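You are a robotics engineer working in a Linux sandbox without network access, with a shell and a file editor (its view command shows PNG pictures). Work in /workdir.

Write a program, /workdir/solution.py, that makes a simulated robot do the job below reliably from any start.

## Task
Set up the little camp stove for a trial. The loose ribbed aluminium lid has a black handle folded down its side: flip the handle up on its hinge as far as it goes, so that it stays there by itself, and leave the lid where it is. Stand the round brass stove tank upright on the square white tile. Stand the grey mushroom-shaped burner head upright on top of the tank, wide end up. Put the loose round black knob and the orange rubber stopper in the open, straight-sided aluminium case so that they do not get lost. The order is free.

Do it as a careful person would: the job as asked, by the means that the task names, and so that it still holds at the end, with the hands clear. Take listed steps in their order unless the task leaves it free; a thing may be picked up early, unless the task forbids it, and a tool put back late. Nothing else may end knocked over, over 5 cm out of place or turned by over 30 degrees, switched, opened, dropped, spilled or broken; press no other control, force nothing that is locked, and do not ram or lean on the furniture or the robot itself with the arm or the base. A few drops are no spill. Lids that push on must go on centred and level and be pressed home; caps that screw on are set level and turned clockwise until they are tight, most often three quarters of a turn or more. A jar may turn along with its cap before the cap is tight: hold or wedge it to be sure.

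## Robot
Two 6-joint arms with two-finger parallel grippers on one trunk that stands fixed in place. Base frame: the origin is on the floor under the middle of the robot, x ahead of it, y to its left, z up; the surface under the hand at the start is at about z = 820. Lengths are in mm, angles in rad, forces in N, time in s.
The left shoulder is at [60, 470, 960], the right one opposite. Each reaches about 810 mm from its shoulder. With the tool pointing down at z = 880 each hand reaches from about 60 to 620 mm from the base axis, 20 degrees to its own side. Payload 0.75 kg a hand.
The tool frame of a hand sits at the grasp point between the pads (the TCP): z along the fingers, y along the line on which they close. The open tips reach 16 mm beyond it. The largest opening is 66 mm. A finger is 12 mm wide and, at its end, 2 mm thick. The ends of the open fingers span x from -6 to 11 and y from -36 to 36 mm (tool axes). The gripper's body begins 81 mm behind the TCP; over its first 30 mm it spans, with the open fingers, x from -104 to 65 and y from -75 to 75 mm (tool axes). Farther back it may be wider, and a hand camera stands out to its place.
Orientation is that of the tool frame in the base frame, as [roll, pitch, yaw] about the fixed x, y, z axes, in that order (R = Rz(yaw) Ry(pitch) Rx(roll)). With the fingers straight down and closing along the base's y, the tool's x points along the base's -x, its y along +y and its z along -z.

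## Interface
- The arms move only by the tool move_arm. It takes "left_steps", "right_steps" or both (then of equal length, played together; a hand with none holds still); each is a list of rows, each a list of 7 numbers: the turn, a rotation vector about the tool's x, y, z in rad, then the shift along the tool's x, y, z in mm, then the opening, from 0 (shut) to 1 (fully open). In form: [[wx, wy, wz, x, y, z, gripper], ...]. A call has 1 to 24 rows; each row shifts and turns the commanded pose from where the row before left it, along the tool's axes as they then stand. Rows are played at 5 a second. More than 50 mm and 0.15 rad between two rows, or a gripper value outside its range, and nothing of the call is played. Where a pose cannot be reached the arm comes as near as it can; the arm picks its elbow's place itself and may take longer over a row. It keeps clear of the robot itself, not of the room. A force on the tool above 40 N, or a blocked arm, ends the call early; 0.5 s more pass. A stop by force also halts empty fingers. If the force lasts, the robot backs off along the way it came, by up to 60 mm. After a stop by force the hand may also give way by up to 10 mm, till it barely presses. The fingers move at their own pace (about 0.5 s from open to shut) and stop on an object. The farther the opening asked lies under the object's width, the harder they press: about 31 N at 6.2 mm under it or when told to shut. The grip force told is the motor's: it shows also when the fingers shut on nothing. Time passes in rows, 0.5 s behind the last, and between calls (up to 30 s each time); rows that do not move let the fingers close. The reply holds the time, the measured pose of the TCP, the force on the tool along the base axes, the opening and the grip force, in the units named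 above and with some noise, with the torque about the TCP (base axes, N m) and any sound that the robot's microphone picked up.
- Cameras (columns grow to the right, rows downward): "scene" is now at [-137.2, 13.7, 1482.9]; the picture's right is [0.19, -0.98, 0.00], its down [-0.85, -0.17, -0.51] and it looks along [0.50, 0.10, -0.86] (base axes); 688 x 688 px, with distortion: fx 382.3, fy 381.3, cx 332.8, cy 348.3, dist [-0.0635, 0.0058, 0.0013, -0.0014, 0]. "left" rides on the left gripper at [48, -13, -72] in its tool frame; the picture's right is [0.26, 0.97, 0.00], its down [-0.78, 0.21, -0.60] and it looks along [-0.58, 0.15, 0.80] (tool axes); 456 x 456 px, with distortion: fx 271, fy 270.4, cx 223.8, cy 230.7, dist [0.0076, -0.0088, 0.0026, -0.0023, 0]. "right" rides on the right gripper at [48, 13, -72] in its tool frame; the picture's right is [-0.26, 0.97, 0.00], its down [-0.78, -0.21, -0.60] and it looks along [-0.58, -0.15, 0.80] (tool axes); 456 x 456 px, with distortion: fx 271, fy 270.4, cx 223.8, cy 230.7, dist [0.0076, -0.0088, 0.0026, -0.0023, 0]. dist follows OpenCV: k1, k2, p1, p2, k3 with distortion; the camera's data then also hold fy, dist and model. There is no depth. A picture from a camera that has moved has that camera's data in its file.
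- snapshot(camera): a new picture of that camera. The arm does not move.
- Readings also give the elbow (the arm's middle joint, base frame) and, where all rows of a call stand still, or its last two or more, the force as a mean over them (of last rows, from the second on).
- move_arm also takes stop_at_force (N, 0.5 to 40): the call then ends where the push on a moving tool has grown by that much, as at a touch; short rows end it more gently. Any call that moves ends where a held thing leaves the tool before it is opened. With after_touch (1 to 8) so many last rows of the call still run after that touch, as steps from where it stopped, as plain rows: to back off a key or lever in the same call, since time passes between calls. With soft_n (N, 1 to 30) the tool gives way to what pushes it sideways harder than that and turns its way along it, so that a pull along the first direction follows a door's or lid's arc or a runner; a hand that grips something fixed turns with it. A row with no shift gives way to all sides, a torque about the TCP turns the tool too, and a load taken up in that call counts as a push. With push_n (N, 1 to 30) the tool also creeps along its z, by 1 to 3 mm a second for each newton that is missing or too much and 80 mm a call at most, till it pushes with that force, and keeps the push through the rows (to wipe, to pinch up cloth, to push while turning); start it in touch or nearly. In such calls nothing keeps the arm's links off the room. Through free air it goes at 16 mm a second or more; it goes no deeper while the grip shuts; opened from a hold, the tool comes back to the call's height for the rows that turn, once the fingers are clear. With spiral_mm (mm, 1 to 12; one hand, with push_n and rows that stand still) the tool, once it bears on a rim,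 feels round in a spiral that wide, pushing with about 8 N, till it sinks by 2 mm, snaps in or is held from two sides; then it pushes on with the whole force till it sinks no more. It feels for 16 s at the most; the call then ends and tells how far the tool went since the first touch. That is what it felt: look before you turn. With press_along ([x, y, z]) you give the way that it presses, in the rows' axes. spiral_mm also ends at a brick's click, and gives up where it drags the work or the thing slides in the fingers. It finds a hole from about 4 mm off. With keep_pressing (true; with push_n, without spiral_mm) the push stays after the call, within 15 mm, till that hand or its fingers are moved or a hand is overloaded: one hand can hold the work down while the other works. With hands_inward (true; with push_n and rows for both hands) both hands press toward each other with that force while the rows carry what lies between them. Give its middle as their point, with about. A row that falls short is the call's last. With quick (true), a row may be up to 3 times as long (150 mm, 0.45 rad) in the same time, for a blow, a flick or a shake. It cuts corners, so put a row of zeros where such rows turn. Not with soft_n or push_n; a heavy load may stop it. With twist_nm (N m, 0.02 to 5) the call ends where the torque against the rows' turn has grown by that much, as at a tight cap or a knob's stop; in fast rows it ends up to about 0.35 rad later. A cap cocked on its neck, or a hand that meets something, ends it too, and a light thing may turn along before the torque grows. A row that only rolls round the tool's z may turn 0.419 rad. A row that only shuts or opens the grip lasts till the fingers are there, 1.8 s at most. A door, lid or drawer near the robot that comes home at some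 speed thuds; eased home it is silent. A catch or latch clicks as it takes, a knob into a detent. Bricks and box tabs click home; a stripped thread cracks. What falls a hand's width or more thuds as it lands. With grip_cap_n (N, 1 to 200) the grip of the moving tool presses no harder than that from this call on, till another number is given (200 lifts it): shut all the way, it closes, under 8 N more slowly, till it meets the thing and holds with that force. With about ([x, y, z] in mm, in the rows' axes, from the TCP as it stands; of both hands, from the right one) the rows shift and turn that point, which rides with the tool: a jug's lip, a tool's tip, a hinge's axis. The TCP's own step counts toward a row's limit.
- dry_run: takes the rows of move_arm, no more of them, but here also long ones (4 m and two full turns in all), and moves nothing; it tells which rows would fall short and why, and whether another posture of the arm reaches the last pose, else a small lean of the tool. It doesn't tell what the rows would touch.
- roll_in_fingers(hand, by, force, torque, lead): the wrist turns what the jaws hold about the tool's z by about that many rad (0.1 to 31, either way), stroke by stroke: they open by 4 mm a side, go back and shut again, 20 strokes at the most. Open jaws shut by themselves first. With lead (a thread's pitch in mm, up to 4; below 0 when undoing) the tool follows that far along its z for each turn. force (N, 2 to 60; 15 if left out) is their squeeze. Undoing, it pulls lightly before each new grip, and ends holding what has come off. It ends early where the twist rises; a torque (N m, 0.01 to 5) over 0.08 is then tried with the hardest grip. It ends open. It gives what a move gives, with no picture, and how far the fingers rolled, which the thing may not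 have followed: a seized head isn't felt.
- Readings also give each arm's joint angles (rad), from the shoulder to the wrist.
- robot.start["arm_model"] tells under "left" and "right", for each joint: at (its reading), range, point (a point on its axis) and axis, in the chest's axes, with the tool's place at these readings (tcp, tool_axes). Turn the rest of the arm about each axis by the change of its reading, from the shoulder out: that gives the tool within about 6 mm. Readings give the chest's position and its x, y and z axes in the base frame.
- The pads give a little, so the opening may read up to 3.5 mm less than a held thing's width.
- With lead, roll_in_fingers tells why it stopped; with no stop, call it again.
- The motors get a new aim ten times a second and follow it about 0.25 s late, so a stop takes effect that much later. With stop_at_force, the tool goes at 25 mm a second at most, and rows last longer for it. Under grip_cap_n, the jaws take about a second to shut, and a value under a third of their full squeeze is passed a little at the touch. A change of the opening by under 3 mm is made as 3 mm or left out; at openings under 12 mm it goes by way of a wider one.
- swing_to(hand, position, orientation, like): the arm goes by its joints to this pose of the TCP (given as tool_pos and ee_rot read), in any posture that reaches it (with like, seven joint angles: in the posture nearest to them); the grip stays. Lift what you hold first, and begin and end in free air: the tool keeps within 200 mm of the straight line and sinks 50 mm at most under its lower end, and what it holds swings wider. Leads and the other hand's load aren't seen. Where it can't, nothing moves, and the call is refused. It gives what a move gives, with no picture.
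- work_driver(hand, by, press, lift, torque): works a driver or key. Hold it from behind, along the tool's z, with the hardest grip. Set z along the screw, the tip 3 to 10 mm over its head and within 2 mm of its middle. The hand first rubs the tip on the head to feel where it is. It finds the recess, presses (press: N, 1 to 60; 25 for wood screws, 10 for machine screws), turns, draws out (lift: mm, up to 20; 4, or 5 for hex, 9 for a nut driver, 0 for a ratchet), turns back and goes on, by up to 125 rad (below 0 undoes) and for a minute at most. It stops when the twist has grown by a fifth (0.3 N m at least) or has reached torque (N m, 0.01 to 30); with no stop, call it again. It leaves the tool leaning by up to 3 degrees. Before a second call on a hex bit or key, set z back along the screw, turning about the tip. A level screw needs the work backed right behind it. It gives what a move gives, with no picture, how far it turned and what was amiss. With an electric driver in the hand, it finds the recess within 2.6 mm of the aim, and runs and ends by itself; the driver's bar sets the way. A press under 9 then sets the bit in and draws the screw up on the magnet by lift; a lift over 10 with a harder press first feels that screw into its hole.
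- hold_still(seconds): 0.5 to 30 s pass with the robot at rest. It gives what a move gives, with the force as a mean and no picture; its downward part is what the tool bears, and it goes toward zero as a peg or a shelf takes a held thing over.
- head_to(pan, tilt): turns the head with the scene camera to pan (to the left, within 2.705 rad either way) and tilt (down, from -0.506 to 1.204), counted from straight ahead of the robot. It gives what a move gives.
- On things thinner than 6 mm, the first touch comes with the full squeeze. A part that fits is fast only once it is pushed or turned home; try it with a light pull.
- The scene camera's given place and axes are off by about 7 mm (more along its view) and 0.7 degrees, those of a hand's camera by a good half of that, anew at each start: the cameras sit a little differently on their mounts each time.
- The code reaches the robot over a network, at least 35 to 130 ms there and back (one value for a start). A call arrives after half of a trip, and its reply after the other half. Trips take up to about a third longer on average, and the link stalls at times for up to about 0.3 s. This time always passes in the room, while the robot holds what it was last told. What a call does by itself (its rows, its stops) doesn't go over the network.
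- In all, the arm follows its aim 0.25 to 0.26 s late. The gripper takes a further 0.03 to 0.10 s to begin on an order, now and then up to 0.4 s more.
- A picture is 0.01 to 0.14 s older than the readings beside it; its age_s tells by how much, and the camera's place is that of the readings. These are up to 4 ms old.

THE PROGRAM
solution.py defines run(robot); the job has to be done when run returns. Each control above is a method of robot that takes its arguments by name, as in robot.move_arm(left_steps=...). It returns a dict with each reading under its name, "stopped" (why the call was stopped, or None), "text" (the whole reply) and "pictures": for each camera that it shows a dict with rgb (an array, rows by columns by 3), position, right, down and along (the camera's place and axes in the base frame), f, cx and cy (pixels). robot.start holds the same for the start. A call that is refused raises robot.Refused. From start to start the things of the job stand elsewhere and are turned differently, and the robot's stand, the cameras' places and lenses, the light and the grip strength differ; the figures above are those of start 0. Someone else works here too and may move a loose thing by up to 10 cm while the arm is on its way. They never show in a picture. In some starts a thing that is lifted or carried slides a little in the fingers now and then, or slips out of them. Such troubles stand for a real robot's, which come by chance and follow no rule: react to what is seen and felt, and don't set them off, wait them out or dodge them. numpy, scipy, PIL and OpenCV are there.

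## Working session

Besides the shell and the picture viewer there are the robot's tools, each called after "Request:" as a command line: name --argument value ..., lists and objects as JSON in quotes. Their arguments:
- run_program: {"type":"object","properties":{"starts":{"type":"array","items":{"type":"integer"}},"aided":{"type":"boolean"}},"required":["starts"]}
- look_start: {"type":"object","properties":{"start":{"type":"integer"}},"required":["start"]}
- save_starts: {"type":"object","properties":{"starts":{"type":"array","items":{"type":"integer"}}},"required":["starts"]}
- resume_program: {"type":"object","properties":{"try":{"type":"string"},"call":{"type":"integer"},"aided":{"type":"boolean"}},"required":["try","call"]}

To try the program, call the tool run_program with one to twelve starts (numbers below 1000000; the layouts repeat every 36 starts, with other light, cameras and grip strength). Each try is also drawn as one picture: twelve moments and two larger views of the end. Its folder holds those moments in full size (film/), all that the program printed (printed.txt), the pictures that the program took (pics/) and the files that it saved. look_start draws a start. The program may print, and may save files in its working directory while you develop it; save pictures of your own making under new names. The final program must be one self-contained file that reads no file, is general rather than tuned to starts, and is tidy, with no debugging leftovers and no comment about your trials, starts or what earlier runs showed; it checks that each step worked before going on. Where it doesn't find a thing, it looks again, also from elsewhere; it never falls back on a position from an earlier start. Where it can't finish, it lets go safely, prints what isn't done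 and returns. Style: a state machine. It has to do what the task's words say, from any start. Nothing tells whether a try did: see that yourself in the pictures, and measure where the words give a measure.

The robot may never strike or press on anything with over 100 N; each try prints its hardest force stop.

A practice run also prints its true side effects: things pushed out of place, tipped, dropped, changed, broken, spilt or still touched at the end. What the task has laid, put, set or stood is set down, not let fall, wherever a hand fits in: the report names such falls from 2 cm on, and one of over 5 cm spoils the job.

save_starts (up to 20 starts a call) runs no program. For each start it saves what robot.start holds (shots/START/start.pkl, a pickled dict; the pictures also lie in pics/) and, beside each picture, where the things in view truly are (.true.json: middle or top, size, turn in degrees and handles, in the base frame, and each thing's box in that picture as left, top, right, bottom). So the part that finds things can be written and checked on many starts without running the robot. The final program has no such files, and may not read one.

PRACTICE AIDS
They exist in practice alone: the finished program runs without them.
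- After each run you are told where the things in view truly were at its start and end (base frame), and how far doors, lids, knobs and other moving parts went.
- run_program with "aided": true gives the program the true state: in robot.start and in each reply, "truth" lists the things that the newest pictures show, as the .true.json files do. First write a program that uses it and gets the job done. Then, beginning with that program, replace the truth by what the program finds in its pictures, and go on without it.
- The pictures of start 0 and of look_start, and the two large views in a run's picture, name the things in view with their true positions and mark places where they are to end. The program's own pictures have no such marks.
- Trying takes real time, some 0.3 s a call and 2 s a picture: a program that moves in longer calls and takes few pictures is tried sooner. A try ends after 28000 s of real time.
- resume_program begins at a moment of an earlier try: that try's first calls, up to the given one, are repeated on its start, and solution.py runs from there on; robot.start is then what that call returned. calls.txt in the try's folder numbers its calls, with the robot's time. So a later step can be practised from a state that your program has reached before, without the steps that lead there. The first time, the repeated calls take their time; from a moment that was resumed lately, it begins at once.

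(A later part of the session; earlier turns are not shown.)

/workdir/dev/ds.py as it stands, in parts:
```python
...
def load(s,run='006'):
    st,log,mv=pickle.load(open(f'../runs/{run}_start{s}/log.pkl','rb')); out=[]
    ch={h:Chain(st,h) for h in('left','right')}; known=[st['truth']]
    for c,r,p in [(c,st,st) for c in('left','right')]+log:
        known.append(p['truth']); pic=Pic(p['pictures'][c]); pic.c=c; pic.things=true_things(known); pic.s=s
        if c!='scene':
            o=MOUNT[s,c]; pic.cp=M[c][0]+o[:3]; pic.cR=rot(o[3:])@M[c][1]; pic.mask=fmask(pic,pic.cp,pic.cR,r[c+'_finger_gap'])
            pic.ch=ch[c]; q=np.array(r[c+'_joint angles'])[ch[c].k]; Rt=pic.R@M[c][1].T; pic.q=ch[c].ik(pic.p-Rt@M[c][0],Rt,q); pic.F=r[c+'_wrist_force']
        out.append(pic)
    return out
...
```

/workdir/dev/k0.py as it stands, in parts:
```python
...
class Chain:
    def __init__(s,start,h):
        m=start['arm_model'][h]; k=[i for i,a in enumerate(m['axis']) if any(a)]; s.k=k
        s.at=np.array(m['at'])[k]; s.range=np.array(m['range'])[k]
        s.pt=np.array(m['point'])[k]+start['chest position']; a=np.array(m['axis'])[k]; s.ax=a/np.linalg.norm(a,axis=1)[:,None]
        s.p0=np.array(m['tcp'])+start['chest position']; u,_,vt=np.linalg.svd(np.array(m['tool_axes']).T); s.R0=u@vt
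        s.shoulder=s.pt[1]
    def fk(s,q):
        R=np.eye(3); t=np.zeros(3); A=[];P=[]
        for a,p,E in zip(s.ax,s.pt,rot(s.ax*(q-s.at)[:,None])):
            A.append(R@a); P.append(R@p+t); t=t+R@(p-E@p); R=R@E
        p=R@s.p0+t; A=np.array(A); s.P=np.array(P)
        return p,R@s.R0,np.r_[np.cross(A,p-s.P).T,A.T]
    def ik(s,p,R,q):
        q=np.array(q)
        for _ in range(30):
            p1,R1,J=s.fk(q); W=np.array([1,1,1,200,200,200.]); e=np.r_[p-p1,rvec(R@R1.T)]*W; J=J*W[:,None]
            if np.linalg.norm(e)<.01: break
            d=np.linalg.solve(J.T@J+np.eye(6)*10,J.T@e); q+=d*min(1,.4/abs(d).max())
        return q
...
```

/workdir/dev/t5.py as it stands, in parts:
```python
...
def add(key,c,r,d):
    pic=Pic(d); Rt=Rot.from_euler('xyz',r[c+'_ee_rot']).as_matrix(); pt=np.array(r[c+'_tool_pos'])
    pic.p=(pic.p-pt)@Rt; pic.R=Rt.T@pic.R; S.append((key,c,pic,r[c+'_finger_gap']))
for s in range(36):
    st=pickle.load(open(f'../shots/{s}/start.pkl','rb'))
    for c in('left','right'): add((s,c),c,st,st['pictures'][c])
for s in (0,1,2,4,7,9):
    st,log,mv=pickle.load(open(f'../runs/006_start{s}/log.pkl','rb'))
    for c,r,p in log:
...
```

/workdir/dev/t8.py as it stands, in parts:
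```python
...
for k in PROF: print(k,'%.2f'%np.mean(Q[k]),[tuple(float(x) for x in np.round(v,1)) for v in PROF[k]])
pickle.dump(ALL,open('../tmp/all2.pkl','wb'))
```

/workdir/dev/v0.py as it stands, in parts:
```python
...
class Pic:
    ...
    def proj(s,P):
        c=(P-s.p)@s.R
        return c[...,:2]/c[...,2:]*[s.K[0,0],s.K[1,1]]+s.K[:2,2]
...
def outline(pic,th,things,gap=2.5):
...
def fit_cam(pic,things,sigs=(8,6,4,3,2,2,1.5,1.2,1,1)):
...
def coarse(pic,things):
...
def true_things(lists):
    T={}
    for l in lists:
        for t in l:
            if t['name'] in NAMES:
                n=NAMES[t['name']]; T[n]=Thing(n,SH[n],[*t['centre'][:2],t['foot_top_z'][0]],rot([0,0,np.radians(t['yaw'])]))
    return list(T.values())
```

View /workdir/tmp/a.png

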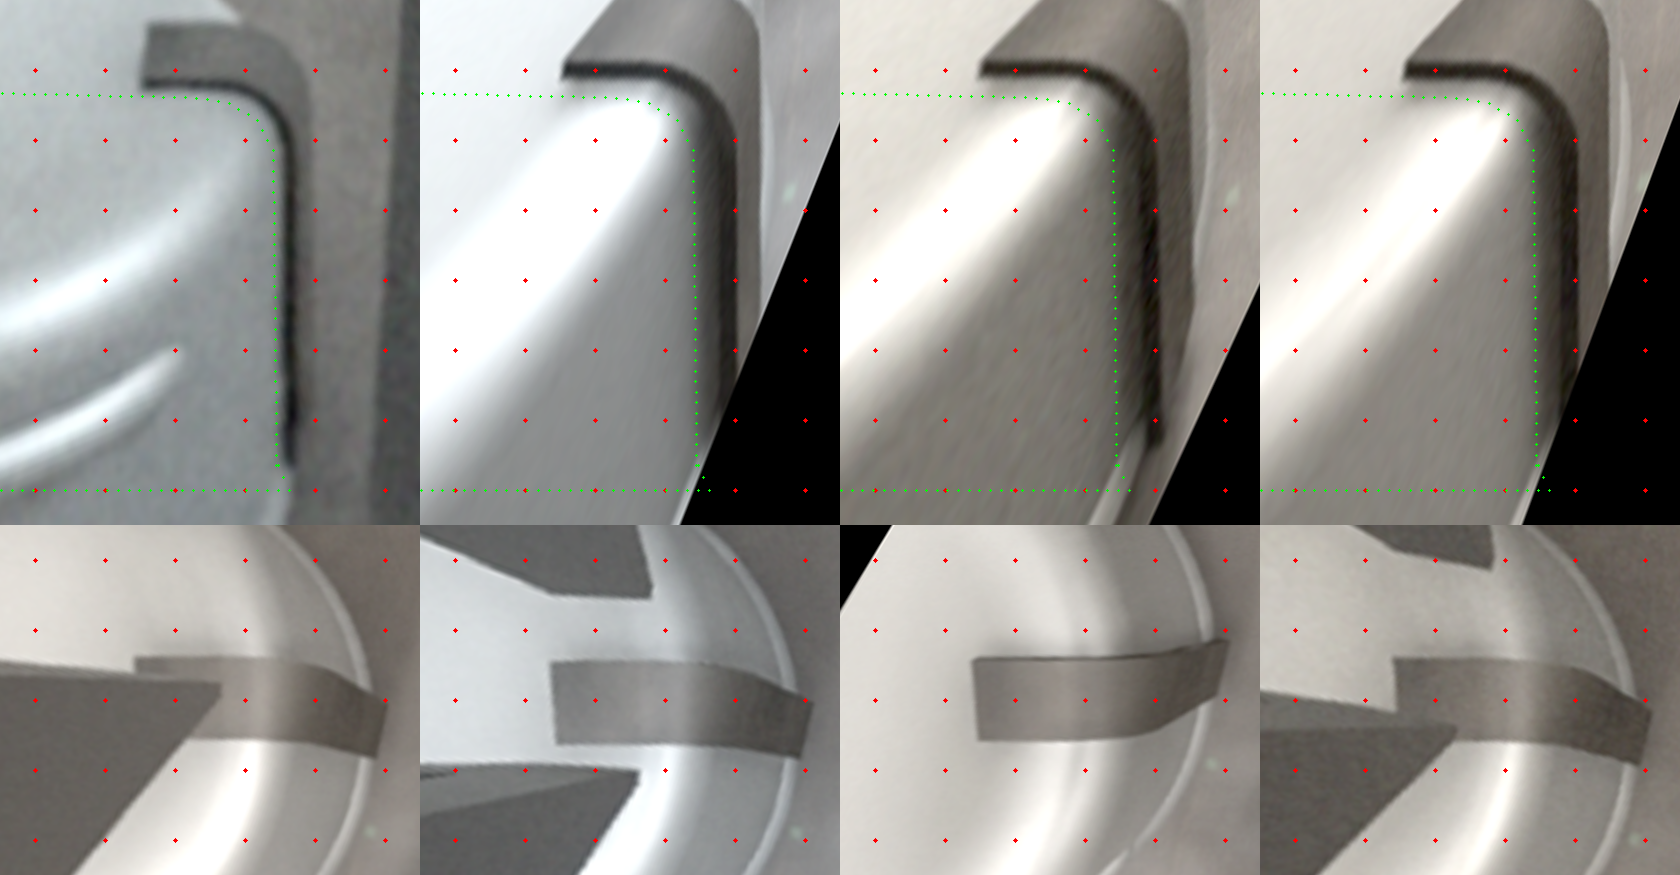

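```bash
cd /workdir/dev; cat > t10.py <<'E'
from ds import *
from k0 import *
np.set_printoptions(linewidth=220,suppress=True,precision=2)
for s in (0,1,2,4,7,9):
    st,log,mv=pickle.load(open(f'../runs/006_start{s}/log.pkl','rb'))
    ch={h:Chain(st,h) for h in('left','right')}; qp={h:ch[h].at for h in ch}; L=[];T=[];D=[];Hh=[]
    for i,(h,p,R,r) in enumerate(mv):
        q=ch[h].ik(np.array(r[h+'_tool_pos']),Rot.from_euler('xyz',r[h+'_ee_rot']).as_matrix(),np.array(r[h+'_joint angles'])[ch[h].k]); p1,R1,J=ch[h].fk(q)
        L.append(ch[h].ik(p,R,q)-q); T.append(J.T@np.r_[np.array(r[h+'_wrist_force'])/1e3,r[h+'_ft_torque']]); D.append(q-qp[h]); qp[h]=q; Hh.append(h)
    L,T,D,Hh=map(np.array,(L,T,D,Hh)); o=[]
    for h in ch:
        m=Hh==h; k=[np.polyfit(T[m,j],L[m,j]*1e3,1) for j in range(6)]
        print(s,h[0],'mrad/Nm',np.array(k)[:,0].round(1),'off',np.array(k)[:,1].round(1),'res',np.array([np.std(L[m,j]*1e3-np.polyval(k[j],T[m,j])) for j in range(6)]).round(1),'band+',np.array([np.median(L[m&(D[:,j]>.006),j])*1e3 for j in range(6)]).round(0),'band-',np.array([np.median(L[m&(D[:,j]<-.006),j])*1e3 for j in range(6)]).round(0))
ALL=pickle.load(open('../tmp/all2.pkl','rb'))[::3]
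for s in range(36):
    st=pickle.load(open(f'../shots/{s}/start.pkl','rb')); pic=Pic(st['pictures']['scene']); pic.c='scene'
    pic.things=true_things([json.load(open(f'../shots/{s}/pics/000_{c}.true.json'))['things'] for c in('scene','left','right')]); coarse(pic,pic.things); fit_cam(pic,pic.things); ALL.append(pic)
C={}
for p in ALL:
    lg=np.log(cv2.GaussianBlur(p.rgb.astype(np.float32),(0,0),1)+6); F=np.dstack([lg[...,1],lg[...,0]-lg[...,1],lg[...,1]-lg[...,2]])
    X,Y=np.meshgrid(np.arange(250,520,8),np.arange(-300,400,8)); W=np.c_[X.ravel(),Y.ravel(),np.full(X.size,820)]; W=W[(W-p.p)@p.R[:,2]>30]; uv=p.proj(W).astype(int); uv=uv[(uv>3).all(1)&(uv<len(F)-3).all(1)]; uv=uv[p.mask[uv[:,1],uv[:,0]]==0]
    t=F[uv[:,1],uv[:,0]]; ref=np.median(t,0); C.setdefault(('table',p.c=='scene'),[]).append(np.r_[np.percentile(t-ref,[15,50,85],axis=0).T.ravel()]); C.setdefault(('ref',p.c=='scene'),[]).append(np.repeat(ref,3))
    for th in p.things:
        P,n,k=outline(p,th,p.things); 
        if len(P)<25: continue
        m=np.zeros(p.mask.shape,np.uint8); cv2.fillConvexPoly(m,cv2.convexHull(np.round(p.proj(P@th.R.T+th.p)).astype(np.int32)),1); m=cv2.erode(m,np.ones((3,3)))&(p.mask==0)
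        if m.sum()>40: C.setdefault((th.name,p.c=='scene'),[]).append(np.percentile(F[m>0]-ref,[15,50,85],axis=0).T.ravel())
for k in sorted(C): a=np.array(C[k]); print(k,'pcts',np.median(a,0),'range of medians',np.percentile(a[:,1::3],[3,97],axis=0).T.ravel())
E
python3 t10.py 2>&1 | grep -v -i warn | grep -v 'ret = \|return _methods'
```

```text
0 l mrad/Nm [ -4.5  -0.7  -1.9  -1.    1.6 -53.2] off [ 4.   1.4 -3.  -7.9 -0.8 10.3] res [2.2 9.1 3.  3.6 2.9 4.9] band+ [  2.  13.   4. -16.   5.  13.] band- [  4. -16. -11.   3.  -5.   2.]
0 r mrad/Nm [ -1.2  -3.3  -1.2 -22.4   0.1 -74.2] off [-0.1  2.9  1.1  1.5 -0.6  1.1] res [ 4.4 14.1  3.9  4.4  5.5  5.4] band+ [ 2. 13.  5. -8.  4.  4.] band- [ -3. -19.  -4.   7.  -4.  -2.]
1 l mrad/Nm [ -2.    0.9  -1.5  -4.5   0.6 -54.6] off [ 0.5 -3.3 -6.2 -1.4  7.   1.8] res [ 2.7 10.6  5.8  4.3  4.7  4. ] band+ [  2.  11.   2. -14.  12.  10.] band- [  0. -22. -16.  -3.   3.  -1.]
1 r mrad/Nm [-10.7  -4.9  -1.4  -8.    0.6 -71.4] off [-0.8  3.3  0.1  0.  -1.8 -0.4] res [ 4.5 13.2  3.5  3.1  3.   7.1] band+ [ 6. 12.  4. -3. -0.  5.] band- [ -2. -20.  -6.   2.  -2.  -9.]
2 l mrad/Nm [ -4.   -1.2  -2.   -3.2   0.6 -16. ] off [ 2.2 -0.2 -0.2 -3.7 -1.5  2.8] res [ 2.3 10.1  2.6  4.6  3.5  5.1] band+ [ 3. 12.  8. -6.  5.  5.] band- [  1. -17.  -9.   7.  -4.   1.]
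2 r mrad/Nm [ -3.9   0.5  -0.9  -9.4  -0.  -24. ] off [ 1.8  1.1  3.3 -3.2 -3.   2.3] res [ 2.5 14.8  6.   4.1  7.   2.9] band+ [  3.  12.   6. -11.   1.   4.] band- [  2. -20.  -6.   1.  -5.   2.]
4 l mrad/Nm [ -4.6  -0.4  -1.8  -1.7   0.8 -50.6] off [-0.7  0.5  1.5 -5.1 -2.2  2.7] res [2.6 8.6 5.2 3.8 3.7 4.8] band+ [ 3. 10.  4. -8.  3. 10.] band- [ -2. -10.  -5.   3.  -4.  -2.]
4 r mrad/Nm [  0.2   0.   -1.9 -22.8   1.2 -58.2] off [ 1.5  2.1 -0.5 -1.1 -1.8  0.3] res [ 4.2 12.7  4.5  3.1  4.3  5. ] band+ [ 1. 12.  6. -6.  1.  2.] band- [  1. -13. -12.   3.  -5.  -0.]
7 l mrad/Nm [ -5.6  -1.   -1.8  -2.    1.8 -35.5] off [ 2.2  2.6 -3.3 -4.5  3.1  2.9] res [ 2.3 10.3  2.8  3.1  3.9  5.1] band+ [ 2. 14.  2. -7. 11. 10.] band- [ -1. -20. -10.   4.  -1.  -1.]
7 r mrad/Nm [  -1.2    0.4   -1.4   -9.2    0.4 -104.8] off [ 0.9  1.9  1.3 -1.3 -1.5  0.1] res [ 3.3 13.4  4.3  3.6  4.4  3.8] band+ [ 3. 11.  7. -9.  2.  5.] band- [ -1. -18.  -7.   5.  -4.  -2.]
9 l mrad/Nm [ -2.8   0.   -1.7  -3.7   1.4 -16.3] off [ 2.8  1.4 -3.1 -6.7  1.4  5.8] res [2.  9.9 4.3 2.5 3.2 3.7] band+ [  2.  15.   4. -15.   5.   8.] band- [  1. -12. -11.  -4.  -2.   5.]
9 r mrad/Nm [ -6.3  -1.1  -1.7 -20.5   1.1 -22.1] off [-0.5  0.1  1.2  5.  -2.  -0.4] res [ 2.4 12.6  4.5  3.3  4.9  3.8] band+ [1. 9. 6. 3. 3. 1.] band- [ -2. -19.  -6.  10.  -4.  -4.]
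('case', False) pcts [-0.25 -0.05  0.11 -0.07 -0.05 -0.03 -0.05 -0.03 -0.01] range of medians [-0.39  0.12 -0.07 -0.01 -0.05 -0.  ]
('case', True) pcts [-0.15  0.04  0.34 -0.08 -0.07 -0.05 -0.06 -0.05 -0.03] range of medians [-0.12  0.13 -0.08 -0.06 -0.06 -0.04]
('head', False) pcts [-0.07  0.21  0.47 -0.    0.    0.01  0.07  0.08  0.1 ] range of medians [-0.24  0.37 -0.    0.03  0.07  0.1 ]
('head', True) pcts [-0.14  0.28  0.57 -0.01 -0.    0.01  0.05  0.07  0.09] range of medians [ 0.21  0.37 -0.01  0.    0.06  0.07]
('knob', False) pcts [-1.01 -0.56 -0.39 -0.05 -0.04 -0.02 -0.13 -0.11 -0.08] range of medians [-0.84 -0.41 -0.05 -0.03 -0.13 -0.09]
('knob', True) pcts [-0.98 -0.65 -0.5  -0.06 -0.04 -0.03 -0.14 -0.12 -0.09] range of medians [-0.83 -0.57 -0.05 -0.03 -0.13 -0.11]
('lid', False) pcts [-0.11  0.46  0.64 -0.06 -0.05 -0.04 -0.04 -0.03 -0.02] range of medians [-0.19  0.7  -0.06 -0.01 -0.05  0.  ]
('lid', True) pcts [-0.05  0.57  0.66 -0.07 -0.07 -0.05 -0.05 -0.04 -0.03] range of medians [ 0.53  0.62 -0.07 -0.06 -0.05 -0.04]
('ref', False) pcts [4.45 4.45 4.45 0.07 0.07 0.07 0.1  0.1  0.1 ] range of medians [ 4.16  4.67 -0.01  0.1  -0.01  0.13]
('ref', True) pcts [4.36 4.36 4.36 0.08 0.08 0.08 0.09 0.09 0.09] range of medians [4.06 4.56 0.02 0.14 0.02 0.14]
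('stopper', False) pcts [-0.7  -0.31  0.22  0.5   0.57  0.61  0.28  0.35  0.41] range of medians [-0.94  0.24  0.49  0.61  0.29  0.42]
('stopper', True) pcts [-0.41 -0.15  0.26  0.46  0.53  0.6   0.24  0.31  0.39] range of medians [-0.23 -0.04  0.5   0.55  0.28  0.33]
('table', False) pcts [-0.19  0.    0.28 -0.05  0.    0.03 -0.03  0.    0.03] range of medians [-0.  0.  0.  0.  0.  0.]
('table', True) pcts [-0.18  0.    0.19 -0.05  0.    0.03 -0.03  0.    0.03] range of medians [-0.  0.  0.  0.  0.  0.]
('tank', False) pcts [-1.01 -0.13  0.49  0.14  0.18  0.22  0.44  0.65  0.72] range of medians [-1.27  0.05  0.17  0.25  0.57  0.68]
('tank', True) pcts [-0.86 -0.12  0.56  0.13  0.17  0.2   0.45  0.62  0.72] range of medians [-0.2  -0.06  0.16  0.18  0.58  0.64]
('tile', False) pcts [ 1.    1.03  1.03 -0.05 -0.05 -0.04 -0.03 -0.02 -0.01] range of medians [ 0.88  1.19 -0.13  0.02 -0.1   0.02]
('tile', True) pcts [ 1.11  1.15  1.16 -0.06 -0.05 -0.05 -0.03 -0.03 -0.02] range of medians [ 0.99  1.25 -0.13 -0.03 -0.12  0.  ]
```

```bash
mkdir -p /workdir/src; cd /workdir/src; cat > a_shapes.py <<'E'
"""Set up the camp stove: tank on the tile, burner head on the tank, knob and stopper in the
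case, and the lid's handle flipped over to its stop.

Things are found by fitting their outlines to the pictures. One Kalman filter holds their places
together with the errors of the arms' joints and of the scene camera, so every look tells both
where the things are and where the fingers truly are. A state machine (Job) does the work.
Lengths are in mm, angles in rad.
"""
from collections import namedtuple
from functools import cached_property

import cv2
import numpy as np
from scipy.spatial.transform import Rotation

TABLE = 820.0
UP = np.array([0.0, 0.0, 1.0])
DOWN = np.diag([-1.0, 1.0, -1.0])


# ---------------------------------------------------------------- geometry

def turn(vector):
    return Rotation.from_rotvec(vector).as_matrix()


def turn_of(matrix):
    return Rotation.from_matrix(matrix).as_rotvec()


def squared_up(matrix):
    u, _, vt = np.linalg.svd(matrix)
    return u @ vt


def norm(v):
    return np.linalg.norm(v, axis=-1)


def unit(v):
    return v / (norm(v)[..., None] + 1e-9)


def wrapped(angle):
    return (angle + np.pi) % (2 * np.pi) - np.pi


def heading(angle):
    return np.array([np.cos(angle), np.sin(angle), 0.0])


def bearing(v):
    return np.arctan2(v[1], v[0])


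def grid(*axes):
    return np.stack(np.meshgrid(*axes, indexing="ij"), -1).reshape(-1, len(axes))


class Pose:
    """A place p with axes R (as columns)."""

    def __init__(self, p, R=np.eye(3)):
        self.p, self.R = np.array(p, float), R

    def __matmul__(self, other):
        return Pose(self.out(other.p), self.R @ other.R)

    def out(self, points):
        return points @ self.R.T + self.p

    def into(self, points):
        return (points - self.p) @ self.R

    def inverse(self):
        return Pose(-self.p @ self.R, self.R.T)

    def shifted(self, by):
        return Pose(self.p + by, self.R)

    def nudged(self, six):
        """Shifted by six[:3] and turned about its own place by six[3:]."""
        return Pose(self.p + six[:3], turn(six[3:]) @ self.R)


def nudge_rows(points, gains, pivot):
    """How measures with these gains at these points change as a pose at the pivot is nudged."""
    return np.c_[gains, np.cross(points - pivot, gains)]


def hand_axes(yaw, lean):
    """Fingers down and closing along a level line; they lean towards the yaw's direction."""
    return turn(UP * yaw) @ turn([0, -lean, 0]) @ DOWN


def yaw_of(axes):
    return np.arctan2(-axes[0, 1], axes[1, 1])


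# ---------------------------------------------------------------- shapes

class Turned:
    """A round body, given by its profile of (radius, height) points. The origin is its middle."""

    def __init__(self, profile):
        profile = np.array(profile, float)
        self.radius, self.height = profile.max(0)
        self.profile = profile - [0, self.height / 2]
        self.steps = np.diff(self.profile, axis=0)
        slopes = np.unwrap(np.arctan2(-self.steps[:, 0], self.steps[:, 1]))
        bends = np.append(np.diff(slopes), 0.0)
        samples, self.creases = [], []
        for start, step, slope, bend in zip(self.profile, self.steps, slopes, bends):
            for t in np.linspace(0, 1, 2 + int(norm(step) / 1.5)):
                samples.append([*(start + t * step), slope, t < 1 or bend > -0.3])
            if abs(bend) > 0.6:
                self.creases.append((*(start + step), slope, slope + bend))
        self.samples = np.array(samples)
        self.normals = np.c_[np.cos(slopes), np.sin(slopes)]
        self.around = np.linspace(0, 2 * np.pi, int(np.clip(3 * self.radius, 48, 120)) + 1)
        sides = self.samples[abs(np.cos(self.samples[:, 2])) > 0.2][:, :2]
        picks = sides[np.linspace(0, len(sides) - 1, 40).astype(int)] * [0.7, 0.9]
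        spiral = 2.4 * np.arange(len(picks))
        self.core = np.c_[picks[:, 0] * np.cos(spiral), picks[:, 0] * np.sin(spiral), picks[:, 1]]

    def contour(self, eye):
        """Points of the silhouette and the creases as seen from the eye, with their normals."""
        angle = self.around
        towards = eye[0] * np.cos(angle) + eye[1] * np.sin(angle)
        r, z, slope, convex = self.samples.T
        facing = (np.cos(slope)[:, None] * (towards - r[:, None])
                  + (np.sin(slope) * (eye[2] - z))[:, None])
        i, j = np.nonzero((facing[:-1] * facing[1:] < 0) & (convex[:-1, None] > 0))
        t = facing[i, j] / (facing[i, j] - facing[i + 1, j])
        between = self.samples[i, :3] + t[:, None] * (self.samples[i + 1, :3] - self.samples[i, :3])
        rings = [np.c_[between, angle[j], towards[j]]]
        for ring_r, ring_z, before, after in self.creases:
            seen = np.ones(len(angle), bool)
            for side in (before, after):
                seen &= np.cos(side) * (towards - ring_r) + np.sin(side) * (eye[2] - ring_z) > 0
            ring = np.tile([ring_r, ring_z, (before + after) / 2], (seen.sum(), 1))
            rings.append(np.c_[ring, angle[seen], towards[seen]])
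        rings = np.concatenate(rings)
        grazing = np.arctan2(rings[:, 0] - rings[:, 4], eye[2] - rings[:, 1])
        rings[:, 2] = grazing + np.pi * (np.cos(grazing - rings[:, 2]) < 0)
        i, j = np.nonzero(facing[:, :-1] * facing[:, 1:] < 0)
        t = facing[i, j] / (facing[i, j] - facing[i, j + 1])
        flanks = np.c_[self.samples[i, :3], angle[j] + t * angle[1]]
        r, z, slope, angle = np.concatenate([rings[:, :4], flanks]).T
        radial = np.c_[np.cos(angle), np.sin(angle)]
        return np.c_[radial * r[:, None], z], np.c_[radial * np.cos(slope)[:, None], np.sin(slope)]

    def off_profile(self, r, z):
        """Distances to each piece of the profile; r and z end in an axis for the pieces."""
        dr, dz = r - self.profile[:-1, 0], z - self.profile[:-1, 1]
        sr, sz = self.steps.T
        t = np.clip((dr * sr + dz * sz) / (sr * sr + sz * sz), 0, 1)
        return np.hypot(dr - t * sr, dz - t * sz)

    def hides(self, points, eye):
        """Whether the body lies between each point and the eye."""
        p, ray = points[:, None], unit(eye - points)[:, None]
        a, b = self.normals.T
        level = (self.normals * self.profile[:-1]).sum(1) - b * p[..., 2]
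        rise = b * ray[..., 2]
        qa = a * a * (ray[..., :2] ** 2).sum(-1) - rise ** 2
        qb = a * a * (ray[..., :2] * p[..., :2]).sum(-1) + level * rise
        qc = a * a * (p[..., :2] ** 2).sum(-1) - level ** 2
        root = np.sqrt(np.maximum(qb * qb - qa * qc, 0))
        hidden = np.zeros(len(points), bool)
        for sign in (-1, 1):
            t = (sign * root - qb) / np.where(abs(qa) < 1e-9, 1e-9, qa)
            hit = p + t[..., None] * ray
            on = self.off_profile(norm(hit[..., :2]), hit[..., 2]) < 0.01
            hidden |= (on & (t > 1.5) & (t < norm(eye - points)[:, None])).any(1)
        return hidden

    @cached_property
    def distance_table(self):
        cells = grid(np.arange(0, 100, 0.5), np.arange(-100, 100, 0.5))
        distance = self.off_profile(cells[:, :1], cells[:, 1:]).min(1).reshape(200, 400)
        inside = np.zeros(distance.shape, np.uint8)
        corners = np.round((self.profile + [0, 100])[:, ::-1] * 2).astype(np.int32)
        cv2.fillPoly(inside, [corners], 1)
        return np.where(inside > 0, -distance, distance)

    def distance(self, points):
        """Signed distance of each point from the body; far points get some large value."""
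        i = np.minimum(2 * np.hypot(points[..., 0], points[..., 1]) + 0.5, 199).astype(int)
        j = np.clip(2 * points[..., 2] + 200.5, 0, 399).astype(int)
        return self.distance_table[i, j]

    def middle_height(self, tilt):
        """How high the middle is when the body rests with its axis tilted so far."""
        return (self.profile @ [abs(np.sin(tilt)), -np.cos(tilt)]).max()

    @cached_property
    def skin(self):
        r, z = self.samples[self.samples[:, 0] > 0.6 * self.radius][::3, :2].T
        angle = np.arange(16)[:, None] * np.pi / 8
        return np.stack([r * np.cos(angle), r * np.sin(angle), z + 0 * angle], -1).reshape(-1, 3)


class Lid(Turned):
    """The lid with its strap handle, which is hinged at the rim on the +x side and whose hooked
    end lies over the top while it is folded."""
    HINGE = np.array([57.4, 0.0, 4.0])
    HALF_WIDTH = 6.0
    STOP = np.pi / 2

    def __init__(self, profile):
        super().__init__(profile)
        self.opened = 0.0
        bend = np.linspace(0, np.pi / 2, 9)
        x = np.r_[np.full(21, 58.3), 47.3 + 11 * np.cos(bend), np.linspace(45, 34.5, 6)]
        z = np.r_[np.linspace(6, 46, 21), 48.3 + 11 * np.sin(bend), np.full(6, 59.3)]
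        self.spine = np.c_[x, 0 * x, z] - self.HINGE

    def hinge(self, opened):
        """The strap's frame in the lid's."""
        return Pose(self.HINGE - UP * self.height / 2, turn([0, opened, 0]))

    def strap_contour(self, eye, opened):
        spine = self.hinge(opened).out(self.spine)
        along = unit(np.gradient(spine, axis=0))
        across = np.array([0, self.HALF_WIDTH, 0])
        tip = spine[-1] + np.linspace(-0.6, 0.6, 4)[:, None] * across
        points = np.r_[spine + across, spine - across, tip]
        tangents = np.r_[along, along, np.tile(unit(across), (len(tip), 1))]
        return points, unit(np.cross(tangents, eye - points))


class Tile:
    """A square slab. The origin is its middle."""

    def __init__(self, side, height):
        self.half, self.height, self.radius = side / 2, height, side / np.sqrt(2)
        spread = np.linspace(-0.8, 0.8, 6) * self.half
        self.core = grid(spread, spread, [height / 2])

    def contour(self, eye):
        edge = grid([self.half], np.linspace(-0.94, 0.94, 24) * self.half, [self.height / 2])
        sides = turn(np.outer(np.arange(4) * np.pi / 2, UP))
        points = np.concatenate([edge @ side.T for side in sides])
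        return points, unit(np.cross(np.repeat(sides[:, :, 1], len(edge), 0), eye - points))

    def hides(self, points, eye):
        return np.zeros(len(points), bool)

    def distance(self, points):
        return (abs(points) - [self.half, self.half, self.height / 2]).max(-1)

    def middle_height(self, tilt):
        return self.height / 2


class Thing:
    """A thing of the job. Its colour is a range of (brightness, redness, yellowness), as log
    ratios to the bench. It rests at a pose, or is held at a pose (grip) in a hand's frame."""

    def __init__(self, name, shape, colour, yaws=(0.0,), toppled=()):
        self.name, self.shape, self.colour = name, shape, np.array(colour)
        self.yaws, self.toppled = yaws, toppled
        self.pose = self.holder = self.grip = None

    @property
    def tilt(self):
        return np.arccos(np.clip(self.pose.R[2, 2], -1, 1))

    @property
    def upright(self):
        return self.tilt < 0.3

    @property
    def base(self):
        return self.pose.p[2] - self.shape.middle_height(self.tilt)

    @property
    def top(self):
        return self.pose.p[2] + self.shape.middle_height(np.pi - self.tilt)

    def resting(self, xy, floor, yaw=0.0, tilt=0.0):
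        place = [xy[0], xy[1], floor + self.shape.middle_height(tilt)]
        return Pose(place, turn(UP * yaw) @ turn([0, tilt, 0]))

    def apart(self, other):
        return norm(self.pose.p[:2] - other.pose.p[:2])


CASE_FLOOR = 1.5
CASE_BORE = 51.2


def make_things():
    """The things of the job by name; toppled lists the tilts at which one may come to rest."""
    tile = Tile(90, 6)
    tank = Turned([(0, 0), (29.2, 0), (30.9, 1.5), (30.9, 39), (30.1, 42), (28.6, 44.6),
                   (26.1, 46.9), (18, 51.5), (7, 55.8), (7, 66), (0, 66)])
    head = Turned([(0, 0), (19.8, 0), (19.8, 4), (7.1, 7.2), (7.1, 36), (23.8, 36), (23.9, 46),
                   (16, 48.3), (8, 49.6), (0, 50)])
    knob = Turned([(0, 0), (18.3, 0), (18.4, 8), (17.7, 12), (17.4, 15), (4.5, 18), (0, 18)])
    stopper = Turned([(0, 0), (13.4, 0), (11, 25.7), (0, 25.7)])
    case = Turned([(0, 0), (52.2, 0), (52.4, 75), (CASE_BORE, 75), (CASE_BORE, CASE_FLOOR),
                   (0, CASE_FLOOR)])
    lid = Lid([(0, 0), (55.6, 0), (55.6, 3), (54.3, 4), (54.1, 44), (53.9, 48.6), (51.8, 52.8),
               (47.8, 55.3), (43, 56), (0, 56.6)])
    things = [
        Thing("tile", tile, [(0.7, 2), (-0.2, 0.08), (-0.2, 0.08)], yaws=np.arange(18) * np.pi / 36),
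        Thing("tank", tank, [(-2, 2), (0.08, 0.32), (0.35, 1.2)], toppled=(1.571,)),
        Thing("stopper", stopper, [(-2, 2), (0.38, 0.9), (0.15, 0.6)], toppled=(1.664, np.pi)),
        Thing("lid", lid, [(-0.3, 1.1), (-0.12, -0.03), (-0.1, -0.01)]),
        Thing("case", case, [(-0.5, 0.9), (-0.12, -0.03), (-0.1, -0.01)]),
        Thing("knob", knob, [(-1.6, -0.35), (-0.09, 0.0), (-0.22, -0.07)], toppled=(1.571, np.pi)),
        Thing("head", head, [(-0.9, 0.9), (-0.03, 0.04), (0.045, 0.16)], toppled=(1.46, np.pi)),
    ]
    return {thing.name: thing for thing in things}


E
cat > b_picture.py <<'E'
# ---------------------------------------------------------------- pictures

Edges = namedtuple("Edges", "points gains offsets weights matched")


class Picture:
    """An undistorted picture with its camera's pose; masked pixels show the robot itself."""

    def __init__(self, data):
        self.focal = np.array([data["f"], data.get("fy", data["f"])], float)
        self.centre = np.array([data["cx"], data["cy"]], float)
        lens = np.r_[np.c_[np.diag(self.focal), self.centre], [UP]]
        self.rgb = cv2.undistort(data["rgb"], lens, np.array(data.get("dist", [0.0] * 5), float))
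        axes = np.stack([data["right"], data["down"], data["along"]], 1)
        self.told = self.pose = Pose(data["position"], squared_up(axes))
        self.tones = cv2.GaussianBlur(16 * np.sqrt(self.rgb.astype(np.float32) + 4), (0, 0), 0.7)
        self.size = np.array(self.rgb.shape[1::-1])
        self.mask = np.ones(self.rgb.shape[:2], np.uint8)
        self.mask[5:-5, 5:-5] = 0

    def pixels(self, local):
        """Pixels of points in the camera's frame; those behind it land outside the picture."""
        depth = local[..., 2:]
        return np.where(depth > 5, local[..., :2] / np.maximum(depth, 5) * self.focal + self.centre, -9)

    def project(self, points):
        return self.pixels(self.pose.into(points))

    def index(self, pixels):
        cell = np.clip(pixels + 0.5, 0, self.size - 1).astype(int)
        return cell[..., 1], cell[..., 0]

    def shows(self, points):
        return self.mask[self.index(self.project(points))] == 0

    def mask_hull(self, local):
        corners = np.round(self.pixels(local[local[:, 2] > 5])).astype(np.int32)
        hull = cv2.convexHull(corners)
        cv2.fillConvexPoly(self.mask, hull, 1)
        cv2.polylines(self.mask, [hull], True, 1, 7)

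    def mask_balls(self, points, radii):
        local = self.pose.into(points)
        for pixel, depth, radius in zip(self.pixels(local), local[:, 2], radii):
            if depth > 2 * radius:
                centre = tuple(int(v) for v in pixel)
                cv2.circle(self.mask, centre, int(radius * self.focal[0] / depth) + 2, 1, -1)

    def directions(self, normals):
        return unit((normals @ self.pose.R)[:, :2])

    def edges(self, points, normals, spread):
        """Finds the picture's edge nearest to each contour point, along its normal. The gains
        tell how many pixels the point moves along that normal for a shift in space."""
        pixels, across = self.project(points), self.directions(normals)
        along = across[:, ::-1] * [-1, 1]
        reach = max(3.0, 2.5 * spread) + 0.5
        steps = np.arange(-reach, reach + 0.01, 0.5)
        profile = 0
        for side in (-1.5, 0, 1.5):
            at = (pixels + side * along)[:, None] + steps[:, None] * across[:, None]
            profile = profile + cv2.remap(self.tones, at.astype(np.float32), None, cv2.INTER_LINEAR,
                                          borderMode=cv2.BORDER_REPLICATE) / 3
        slope = norm(profile[:, 2:] - profile[:, :-2])
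        before, here, after = slope[:, :-2], slope[:, 1:-1], slope[:, 2:]
        peak = (here >= before) & (here > after)
        offset = steps[2:-2] + peak * 0.25 * (before - after) / np.minimum(before - 2 * here + after, -1e-6)
        strength = peak * here ** 2 / (here ** 2 + 36)
        likely = strength ** 1.5 * np.exp(-0.5 * (offset / spread) ** 2)
        best = np.arange(len(points)), likely.argmax(1)
        weights = likely[best] ** 2 / (likely.sum(1) + 0.05) / (likely[best] + 0.1)
        local = self.pose.into(points)
        gains = np.c_[across, -(across * local[:, :2]).sum(1) / local[:, 2]] * self.focal[0] / local[:, 2:]
        matched = (abs(offset[best]) < 1.3) & (strength[best] > 0.3)
        return Edges(points, gains @ self.pose.R.T, offset[best], 0.3 * weights / spread ** 2, matched)

    @cached_property
    def edge_maps(self):
        """For eight directions, how clearly an edge runs across that direction at each pixel."""
        gx, gy = (cv2.Sobel(self.tones, cv2.CV_32F, *order) / 8 for order in ((1, 0), (0, 1)))
        xx, yy, xy = (gx * gx).sum(2), (gy * gy).sum(2), (gx * gy).sum(2)
        maps = [((xx - yy) * np.cos(twice) + 2 * xy * np.sin(twice)) / (xx + yy + 25)
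                for twice in np.arange(8) * np.pi / 4]
        return np.array([cv2.GaussianBlur(m, (0, 0), 1.3) * (self.mask == 0) for m in maps])

    def edge_score(self, pixels, normals):
        across = self.directions(normals)
        bins = np.round(np.arctan2(across[:, 1], across[:, 0]) * 8 / np.pi).astype(int) % 8
        return self.edge_maps[(bins, *self.index(pixels))].mean(-1)

    @cached_property
    def colours(self):
        """Brightness, redness and yellowness of each pixel, relative to the bench."""
        logs = np.log(cv2.GaussianBlur(self.rgb.astype(np.float32), (0, 0), 1.0) + 6)
        red, green, blue = np.moveaxis(logs, 2, 0)
        colours = np.dstack([green, red - green, green - blue])
        bench = grid(np.arange(240, 560, 5), np.arange(-400, 450, 5), [TABLE])
        seen = colours[self.index(self.project(bench[self.shows(bench)]))]
        return colours - np.median(seen if len(seen) > 50 else colours[self.mask == 0], 0)

    def likeness(self, thing):
        """How well each pixel has the thing's colour, from 0 to 1."""
        low, high = thing.colour.T.astype(np.float32)
        outside = np.maximum(np.maximum(low - self.colours, self.colours - high), 0)
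        return np.exp(-((outside / np.float32([0.15, 0.025, 0.025])) ** 2).sum(2)) * (self.mask == 0)

    def outline(self, thing, pose, others=(), spacing=2.5):
        """The visible contour of a thing at a pose: points, normals, and the share that shows."""
        eye = pose.into(self.pose.p)
        local, normals = thing.shape.contour(eye)
        keep = ~thing.shape.hides(local + 0.2 * normals, eye)
        points, normals = pose.out(local[keep]), normals[keep] @ pose.R.T
        shown = self.shows(points)
        for other in others:
            if other is not thing and shown.any():
                seen_from = other.pose.into(self.pose.p)
                shown[shown] = ~other.shape.hides(other.pose.into(points[shown]), seen_from)
        points, normals = points[shown], normals[shown]
        _, first = np.unique(np.floor(self.project(points) / spacing) @ [1, 4096], return_index=True)
        return points[first], normals[first], shown.mean() if len(shown) else 0.0

    def search(self, thing, places, floor, stances):
        """The best match of a thing among places (x, y) and stances (yaw, tilt): (score, pose)."""
        likeness = self.likeness(thing)
        middles = np.c_[places, np.full(len(places), floor + thing.shape.height / 2)]
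        if not len(places) or not self.shows(middles).any():
            return 0.0, None
        distance = np.median(norm(middles - self.pose.p))
        nearby = cv2.blur(likeness, (max(3, int(thing.shape.radius * self.focal[0] / distance)),) * 2)
        places = places[nearby[self.index(self.project(middles))] > 0.2]
        cells = np.floor(places / (0.2 * distance)) @ [1, 4096]
        best = 0.0, None
        for cell in np.unique(cells):
            group = places[cells == cell]
            shifts = np.c_[group - group.mean(0), np.zeros(len(group))][:, None]
            for yaw, tilt in stances:
                pose = thing.resting(group.mean(0), floor, yaw, tilt)
                points, normals = thing.shape.contour(pose.into(self.pose.p))
                keep = np.flatnonzero(~thing.shape.hides(points + 0.2 * normals, pose.into(self.pose.p)))
                keep = keep[np.linspace(0, len(keep) - 1, 70).astype(int)]
                pixels = self.project(pose.out(points[keep]) + shifts)
                colour = likeness[self.index(self.project(pose.out(thing.shape.core) + shifts))].mean(1)
                scores = self.edge_score(pixels, normals[keep] @ pose.R.T) * (0.3 + 0.7 * colour)
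                if scores.max() > best[0]:
                    best = scores.max(), pose.shifted(shifts[scores.argmax(), 0])
        return best


def refine(cov, measure, spreads, start=None):
    """An iterated Kalman update from edges that are sought ever nearer to the outline.
    measure(change, spread) gives pairs of Jacobian rows and Edges. Returns change and cov."""
    prior = np.linalg.inv(cov)
    change = np.zeros(len(cov)) if start is None else start
    for spread in spreads:
        information, pull = prior.copy(), -prior @ change
        for rows, edges in measure(change, spread):
            information += rows.T @ (rows * edges.weights[:, None])
            pull += rows.T @ (edges.weights * edges.offsets)
        change = change + np.linalg.solve(information, pull)
    return change, np.linalg.inv(information)


E
cd ../dev; cat > t11.py <<'E'
import sys,pickle,json,time
exec(open('../src/a_shapes.py').read()+open('../src/b_picture.py').read())
NAMES={'small brass stove tank':'tank','stove burner head':'head','rubber stopper':'stopper','stove knob':'knob','ribbed stove case':'case','ribbed stove case cover':'lid','glue drip tile':'tile'}
T=make_things(); R={n:[] for n in T}; t0=time.time()
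for s in range(36):
    st=pickle.load(open(f'../shots/{s}/start.pkl','rb')); pic=Picture(st['pictures']['scene'])
    tr={NAMES[t['name']]:np.array(t['centre'][:2]) for c in('scene','left','right') for t in json.load(open(f'../shots/{s}/pics/000_{c}.true.json'))['things'] if t['name'] in NAMES}
    places=grid(np.arange(170,620,3.),np.arange(-420,520,3.))
    for n,th in T.items():
        near=norm(places-tr[n])<30; stn=[(y,0) for y in th.yaws]
        a=pic.search(th,places[near],TABLE,stn); b=pic.search(th,places[~near],TABLE,stn)
        R[n].append((a[0],b[0]))
        if a[0]<b[0]+.05: print(s,n,'true %.2f'%a[0],'false %.2f'%b[0],b[1].p.round(),tr[n],min((norm(v-b[1].p[:2]).round(),k) for k,v in tr.items()))
for n,r in R.items(): r=np.array(r); print(n,'true',np.sort(r[:,0])[[0,1,2,5,18]].round(2),'false',np.sort(r[:,1])[[18,-3,-2,-1]].round(2))
print(time.time()-t0)
E
python3 t11.py
```

```text
0 case true 0.45 false 0.53 [371. -90. 858.] [410.  80.] (np.float64(21.0), 'lid')
1 case true 0.40 false 0.54 [ 380. -213.  858.] [402.  42.] (np.float64(16.0), 'lid')
2 case true 0.41 false 0.47 [416. -99. 858.] [440.  85.] (np.float64(24.0), 'lid')
3 case true 0.43 false 0.49 [422. -99. 858.] [444.  93.] (np.float64(18.0), 'lid')
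4 case true 0.38 false 0.53 [ 374. -132.  858.] [420. 106.] (np.float64(24.0), 'lid')
5 case true 0.39 false 0.55 [ 374. -141.  858.] [427.  11.] (np.float64(18.0), 'lid')
6 case true 0.45 false 0.59 [ 425. -198.  858.] [447.  42.] (np.float64(15.0), 'lid')
7 case true 0.44 false 0.56 [ 380. -105.  858.] [372.  28.] (np.float64(11.0), 'lid')
8 case true 0.42 false 0.50 [368. -93. 858.] [405.  86.] (np.float64(23.0), 'lid')
9 case true 0.38 false 0.59 [ 377. -186.  858.] [384. -11.] (np.float64(19.0), 'lid')
10 case true 0.32 false 0.54 [ 383. -150.  858.] [442.  57.] (np.float64(7.0), 'lid')
11 case true 0.32 false 0.57 [ 431. -192.  858.] [464.  50.] (np.float64(12.0), 'lid')
12 case true 0.45 false 0.53 [ 377. -144.  858.] [441.   8.] (np.float64(14.0), 'lid')
13 case true 0.30 false 0.53 [ 413. -186.  858.] [476.  47.] (np.float64(30.0), 'lid')
14 case true 0.39 false 0.52 [380. -81. 858.] [429.  86.] (np.float64(21.0), 'lid')
15 case true 0.44 false 0.54 [ 374. -153.  858.] [425.  28.] (np.float64(16.0), 'lid')
16 case true 0.32 false 0.48 [ 419. -135.  858.] [450. 126.] (np.float64(26.0), 'lid')
17 case true 0.39 false 0.53 [422. -90. 858.] [471.  41.] (np.float64(21.0), 'lid')
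18 case true 0.34 false 0.57 [ 425. -195.  858.] [479.   3.] (np.float64(16.0), 'lid')
19 case true 0.47 false 0.55 [ 371. -108.  858.] [420. 109.] (np.float64(21.0), 'lid')
20 case true 0.48 false 0.50 [419. -87. 858.] [441. 106.] (np.float64(25.0), 'lid')
21 case true 0.44 false 0.55 [ 356. -141.  858.] [401.  62.] (np.float64(35.0), 'lid')
22 case true 0.43 false 0.54 [ 380. -102.  858.] [414. 166.] (np.float64(10.0), 'lid')
23 case true 0.44 false 0.59 [ 380. -147.  858.] [412.  -4.] (np.float64(10.0), 'lid')
24 case true 0.38 false 0.52 [422. -96. 858.] [460. 111.] (np.float64(18.0), 'lid')
25 case true 0.42 false 0.48 [ 413. -138.  858.] [442.  30.] (np.float64(30.0), 'lid')
26 case true 0.42 false 0.56 [ 380. -210.  858.] [416.   9.] (np.float64(14.0), 'lid')
27 case true 0.39 false 0.48 [431. -96. 858.] [467.  65.] (np.float64(10.0), 'lid')
28 lid true 0.46 false 0.43 [ 470. -162.  848.] [ 440. -150.] (np.float64(32.0), 'lid')
28 case true 0.34 false 0.39 [ 410. -141.  858.] [451.  78.] (np.float64(31.0), 'lid')
29 case true 0.36 false 0.46 [ 365. -129.  858.] [428.  61.] (np.float64(33.0), 'lid')
30 case true 0.39 false 0.53 [380. -90. 858.] [389. 160.] (np.float64(14.0), 'lid')
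31 case true 0.37 false 0.57 [ 389. -144.  858.] [406.  47.] (np.float64(6.0), 'lid')
32 case true 0.35 false 0.54 [ 377. -144.  858.] [433.  17.] (np.float64(14.0), 'lid')
33 case true 0.27 false 0.49 [ 440. -144.  858.] [424. 125.] (np.float64(6.0), 'lid')
34 case true 0.38 false 0.55 [ 389. -144.  858.] [434.  20.] (np.float64(6.0), 'lid')
35 case true 0.39 false 0.48 [ 362. -189.  858.] [420. -42.] (np.float64(30.0), 'lid')
tile true [0.7  0.72 0.73 0.75 0.78] false [0.31 0.36 0.42 0.44]
tank true [0.4  0.41 0.41 0.43 0.46] false [0.14 0.2  0.21 0.22]
stopper true [0.4  0.5  0.5  0.51 0.56] false [0.   0.12 0.13 0.14]
lid true [0.46 0.51 0.52 0.53 0.56] false [0.43 0.46 0.46 0.47]
case true [0.27 0.3  0.32 0.34 0.39] false [0.53 0.59 0.59 0.59]
knob true [0.47 0.48 0.48 0.5  0.53] false [0.16 0.2  0.22 0.22]
head true [0.32 0.35 0.35 0.36 0.42] false [0.17 0.22 0.22 0.24]
96.53130578994751
```

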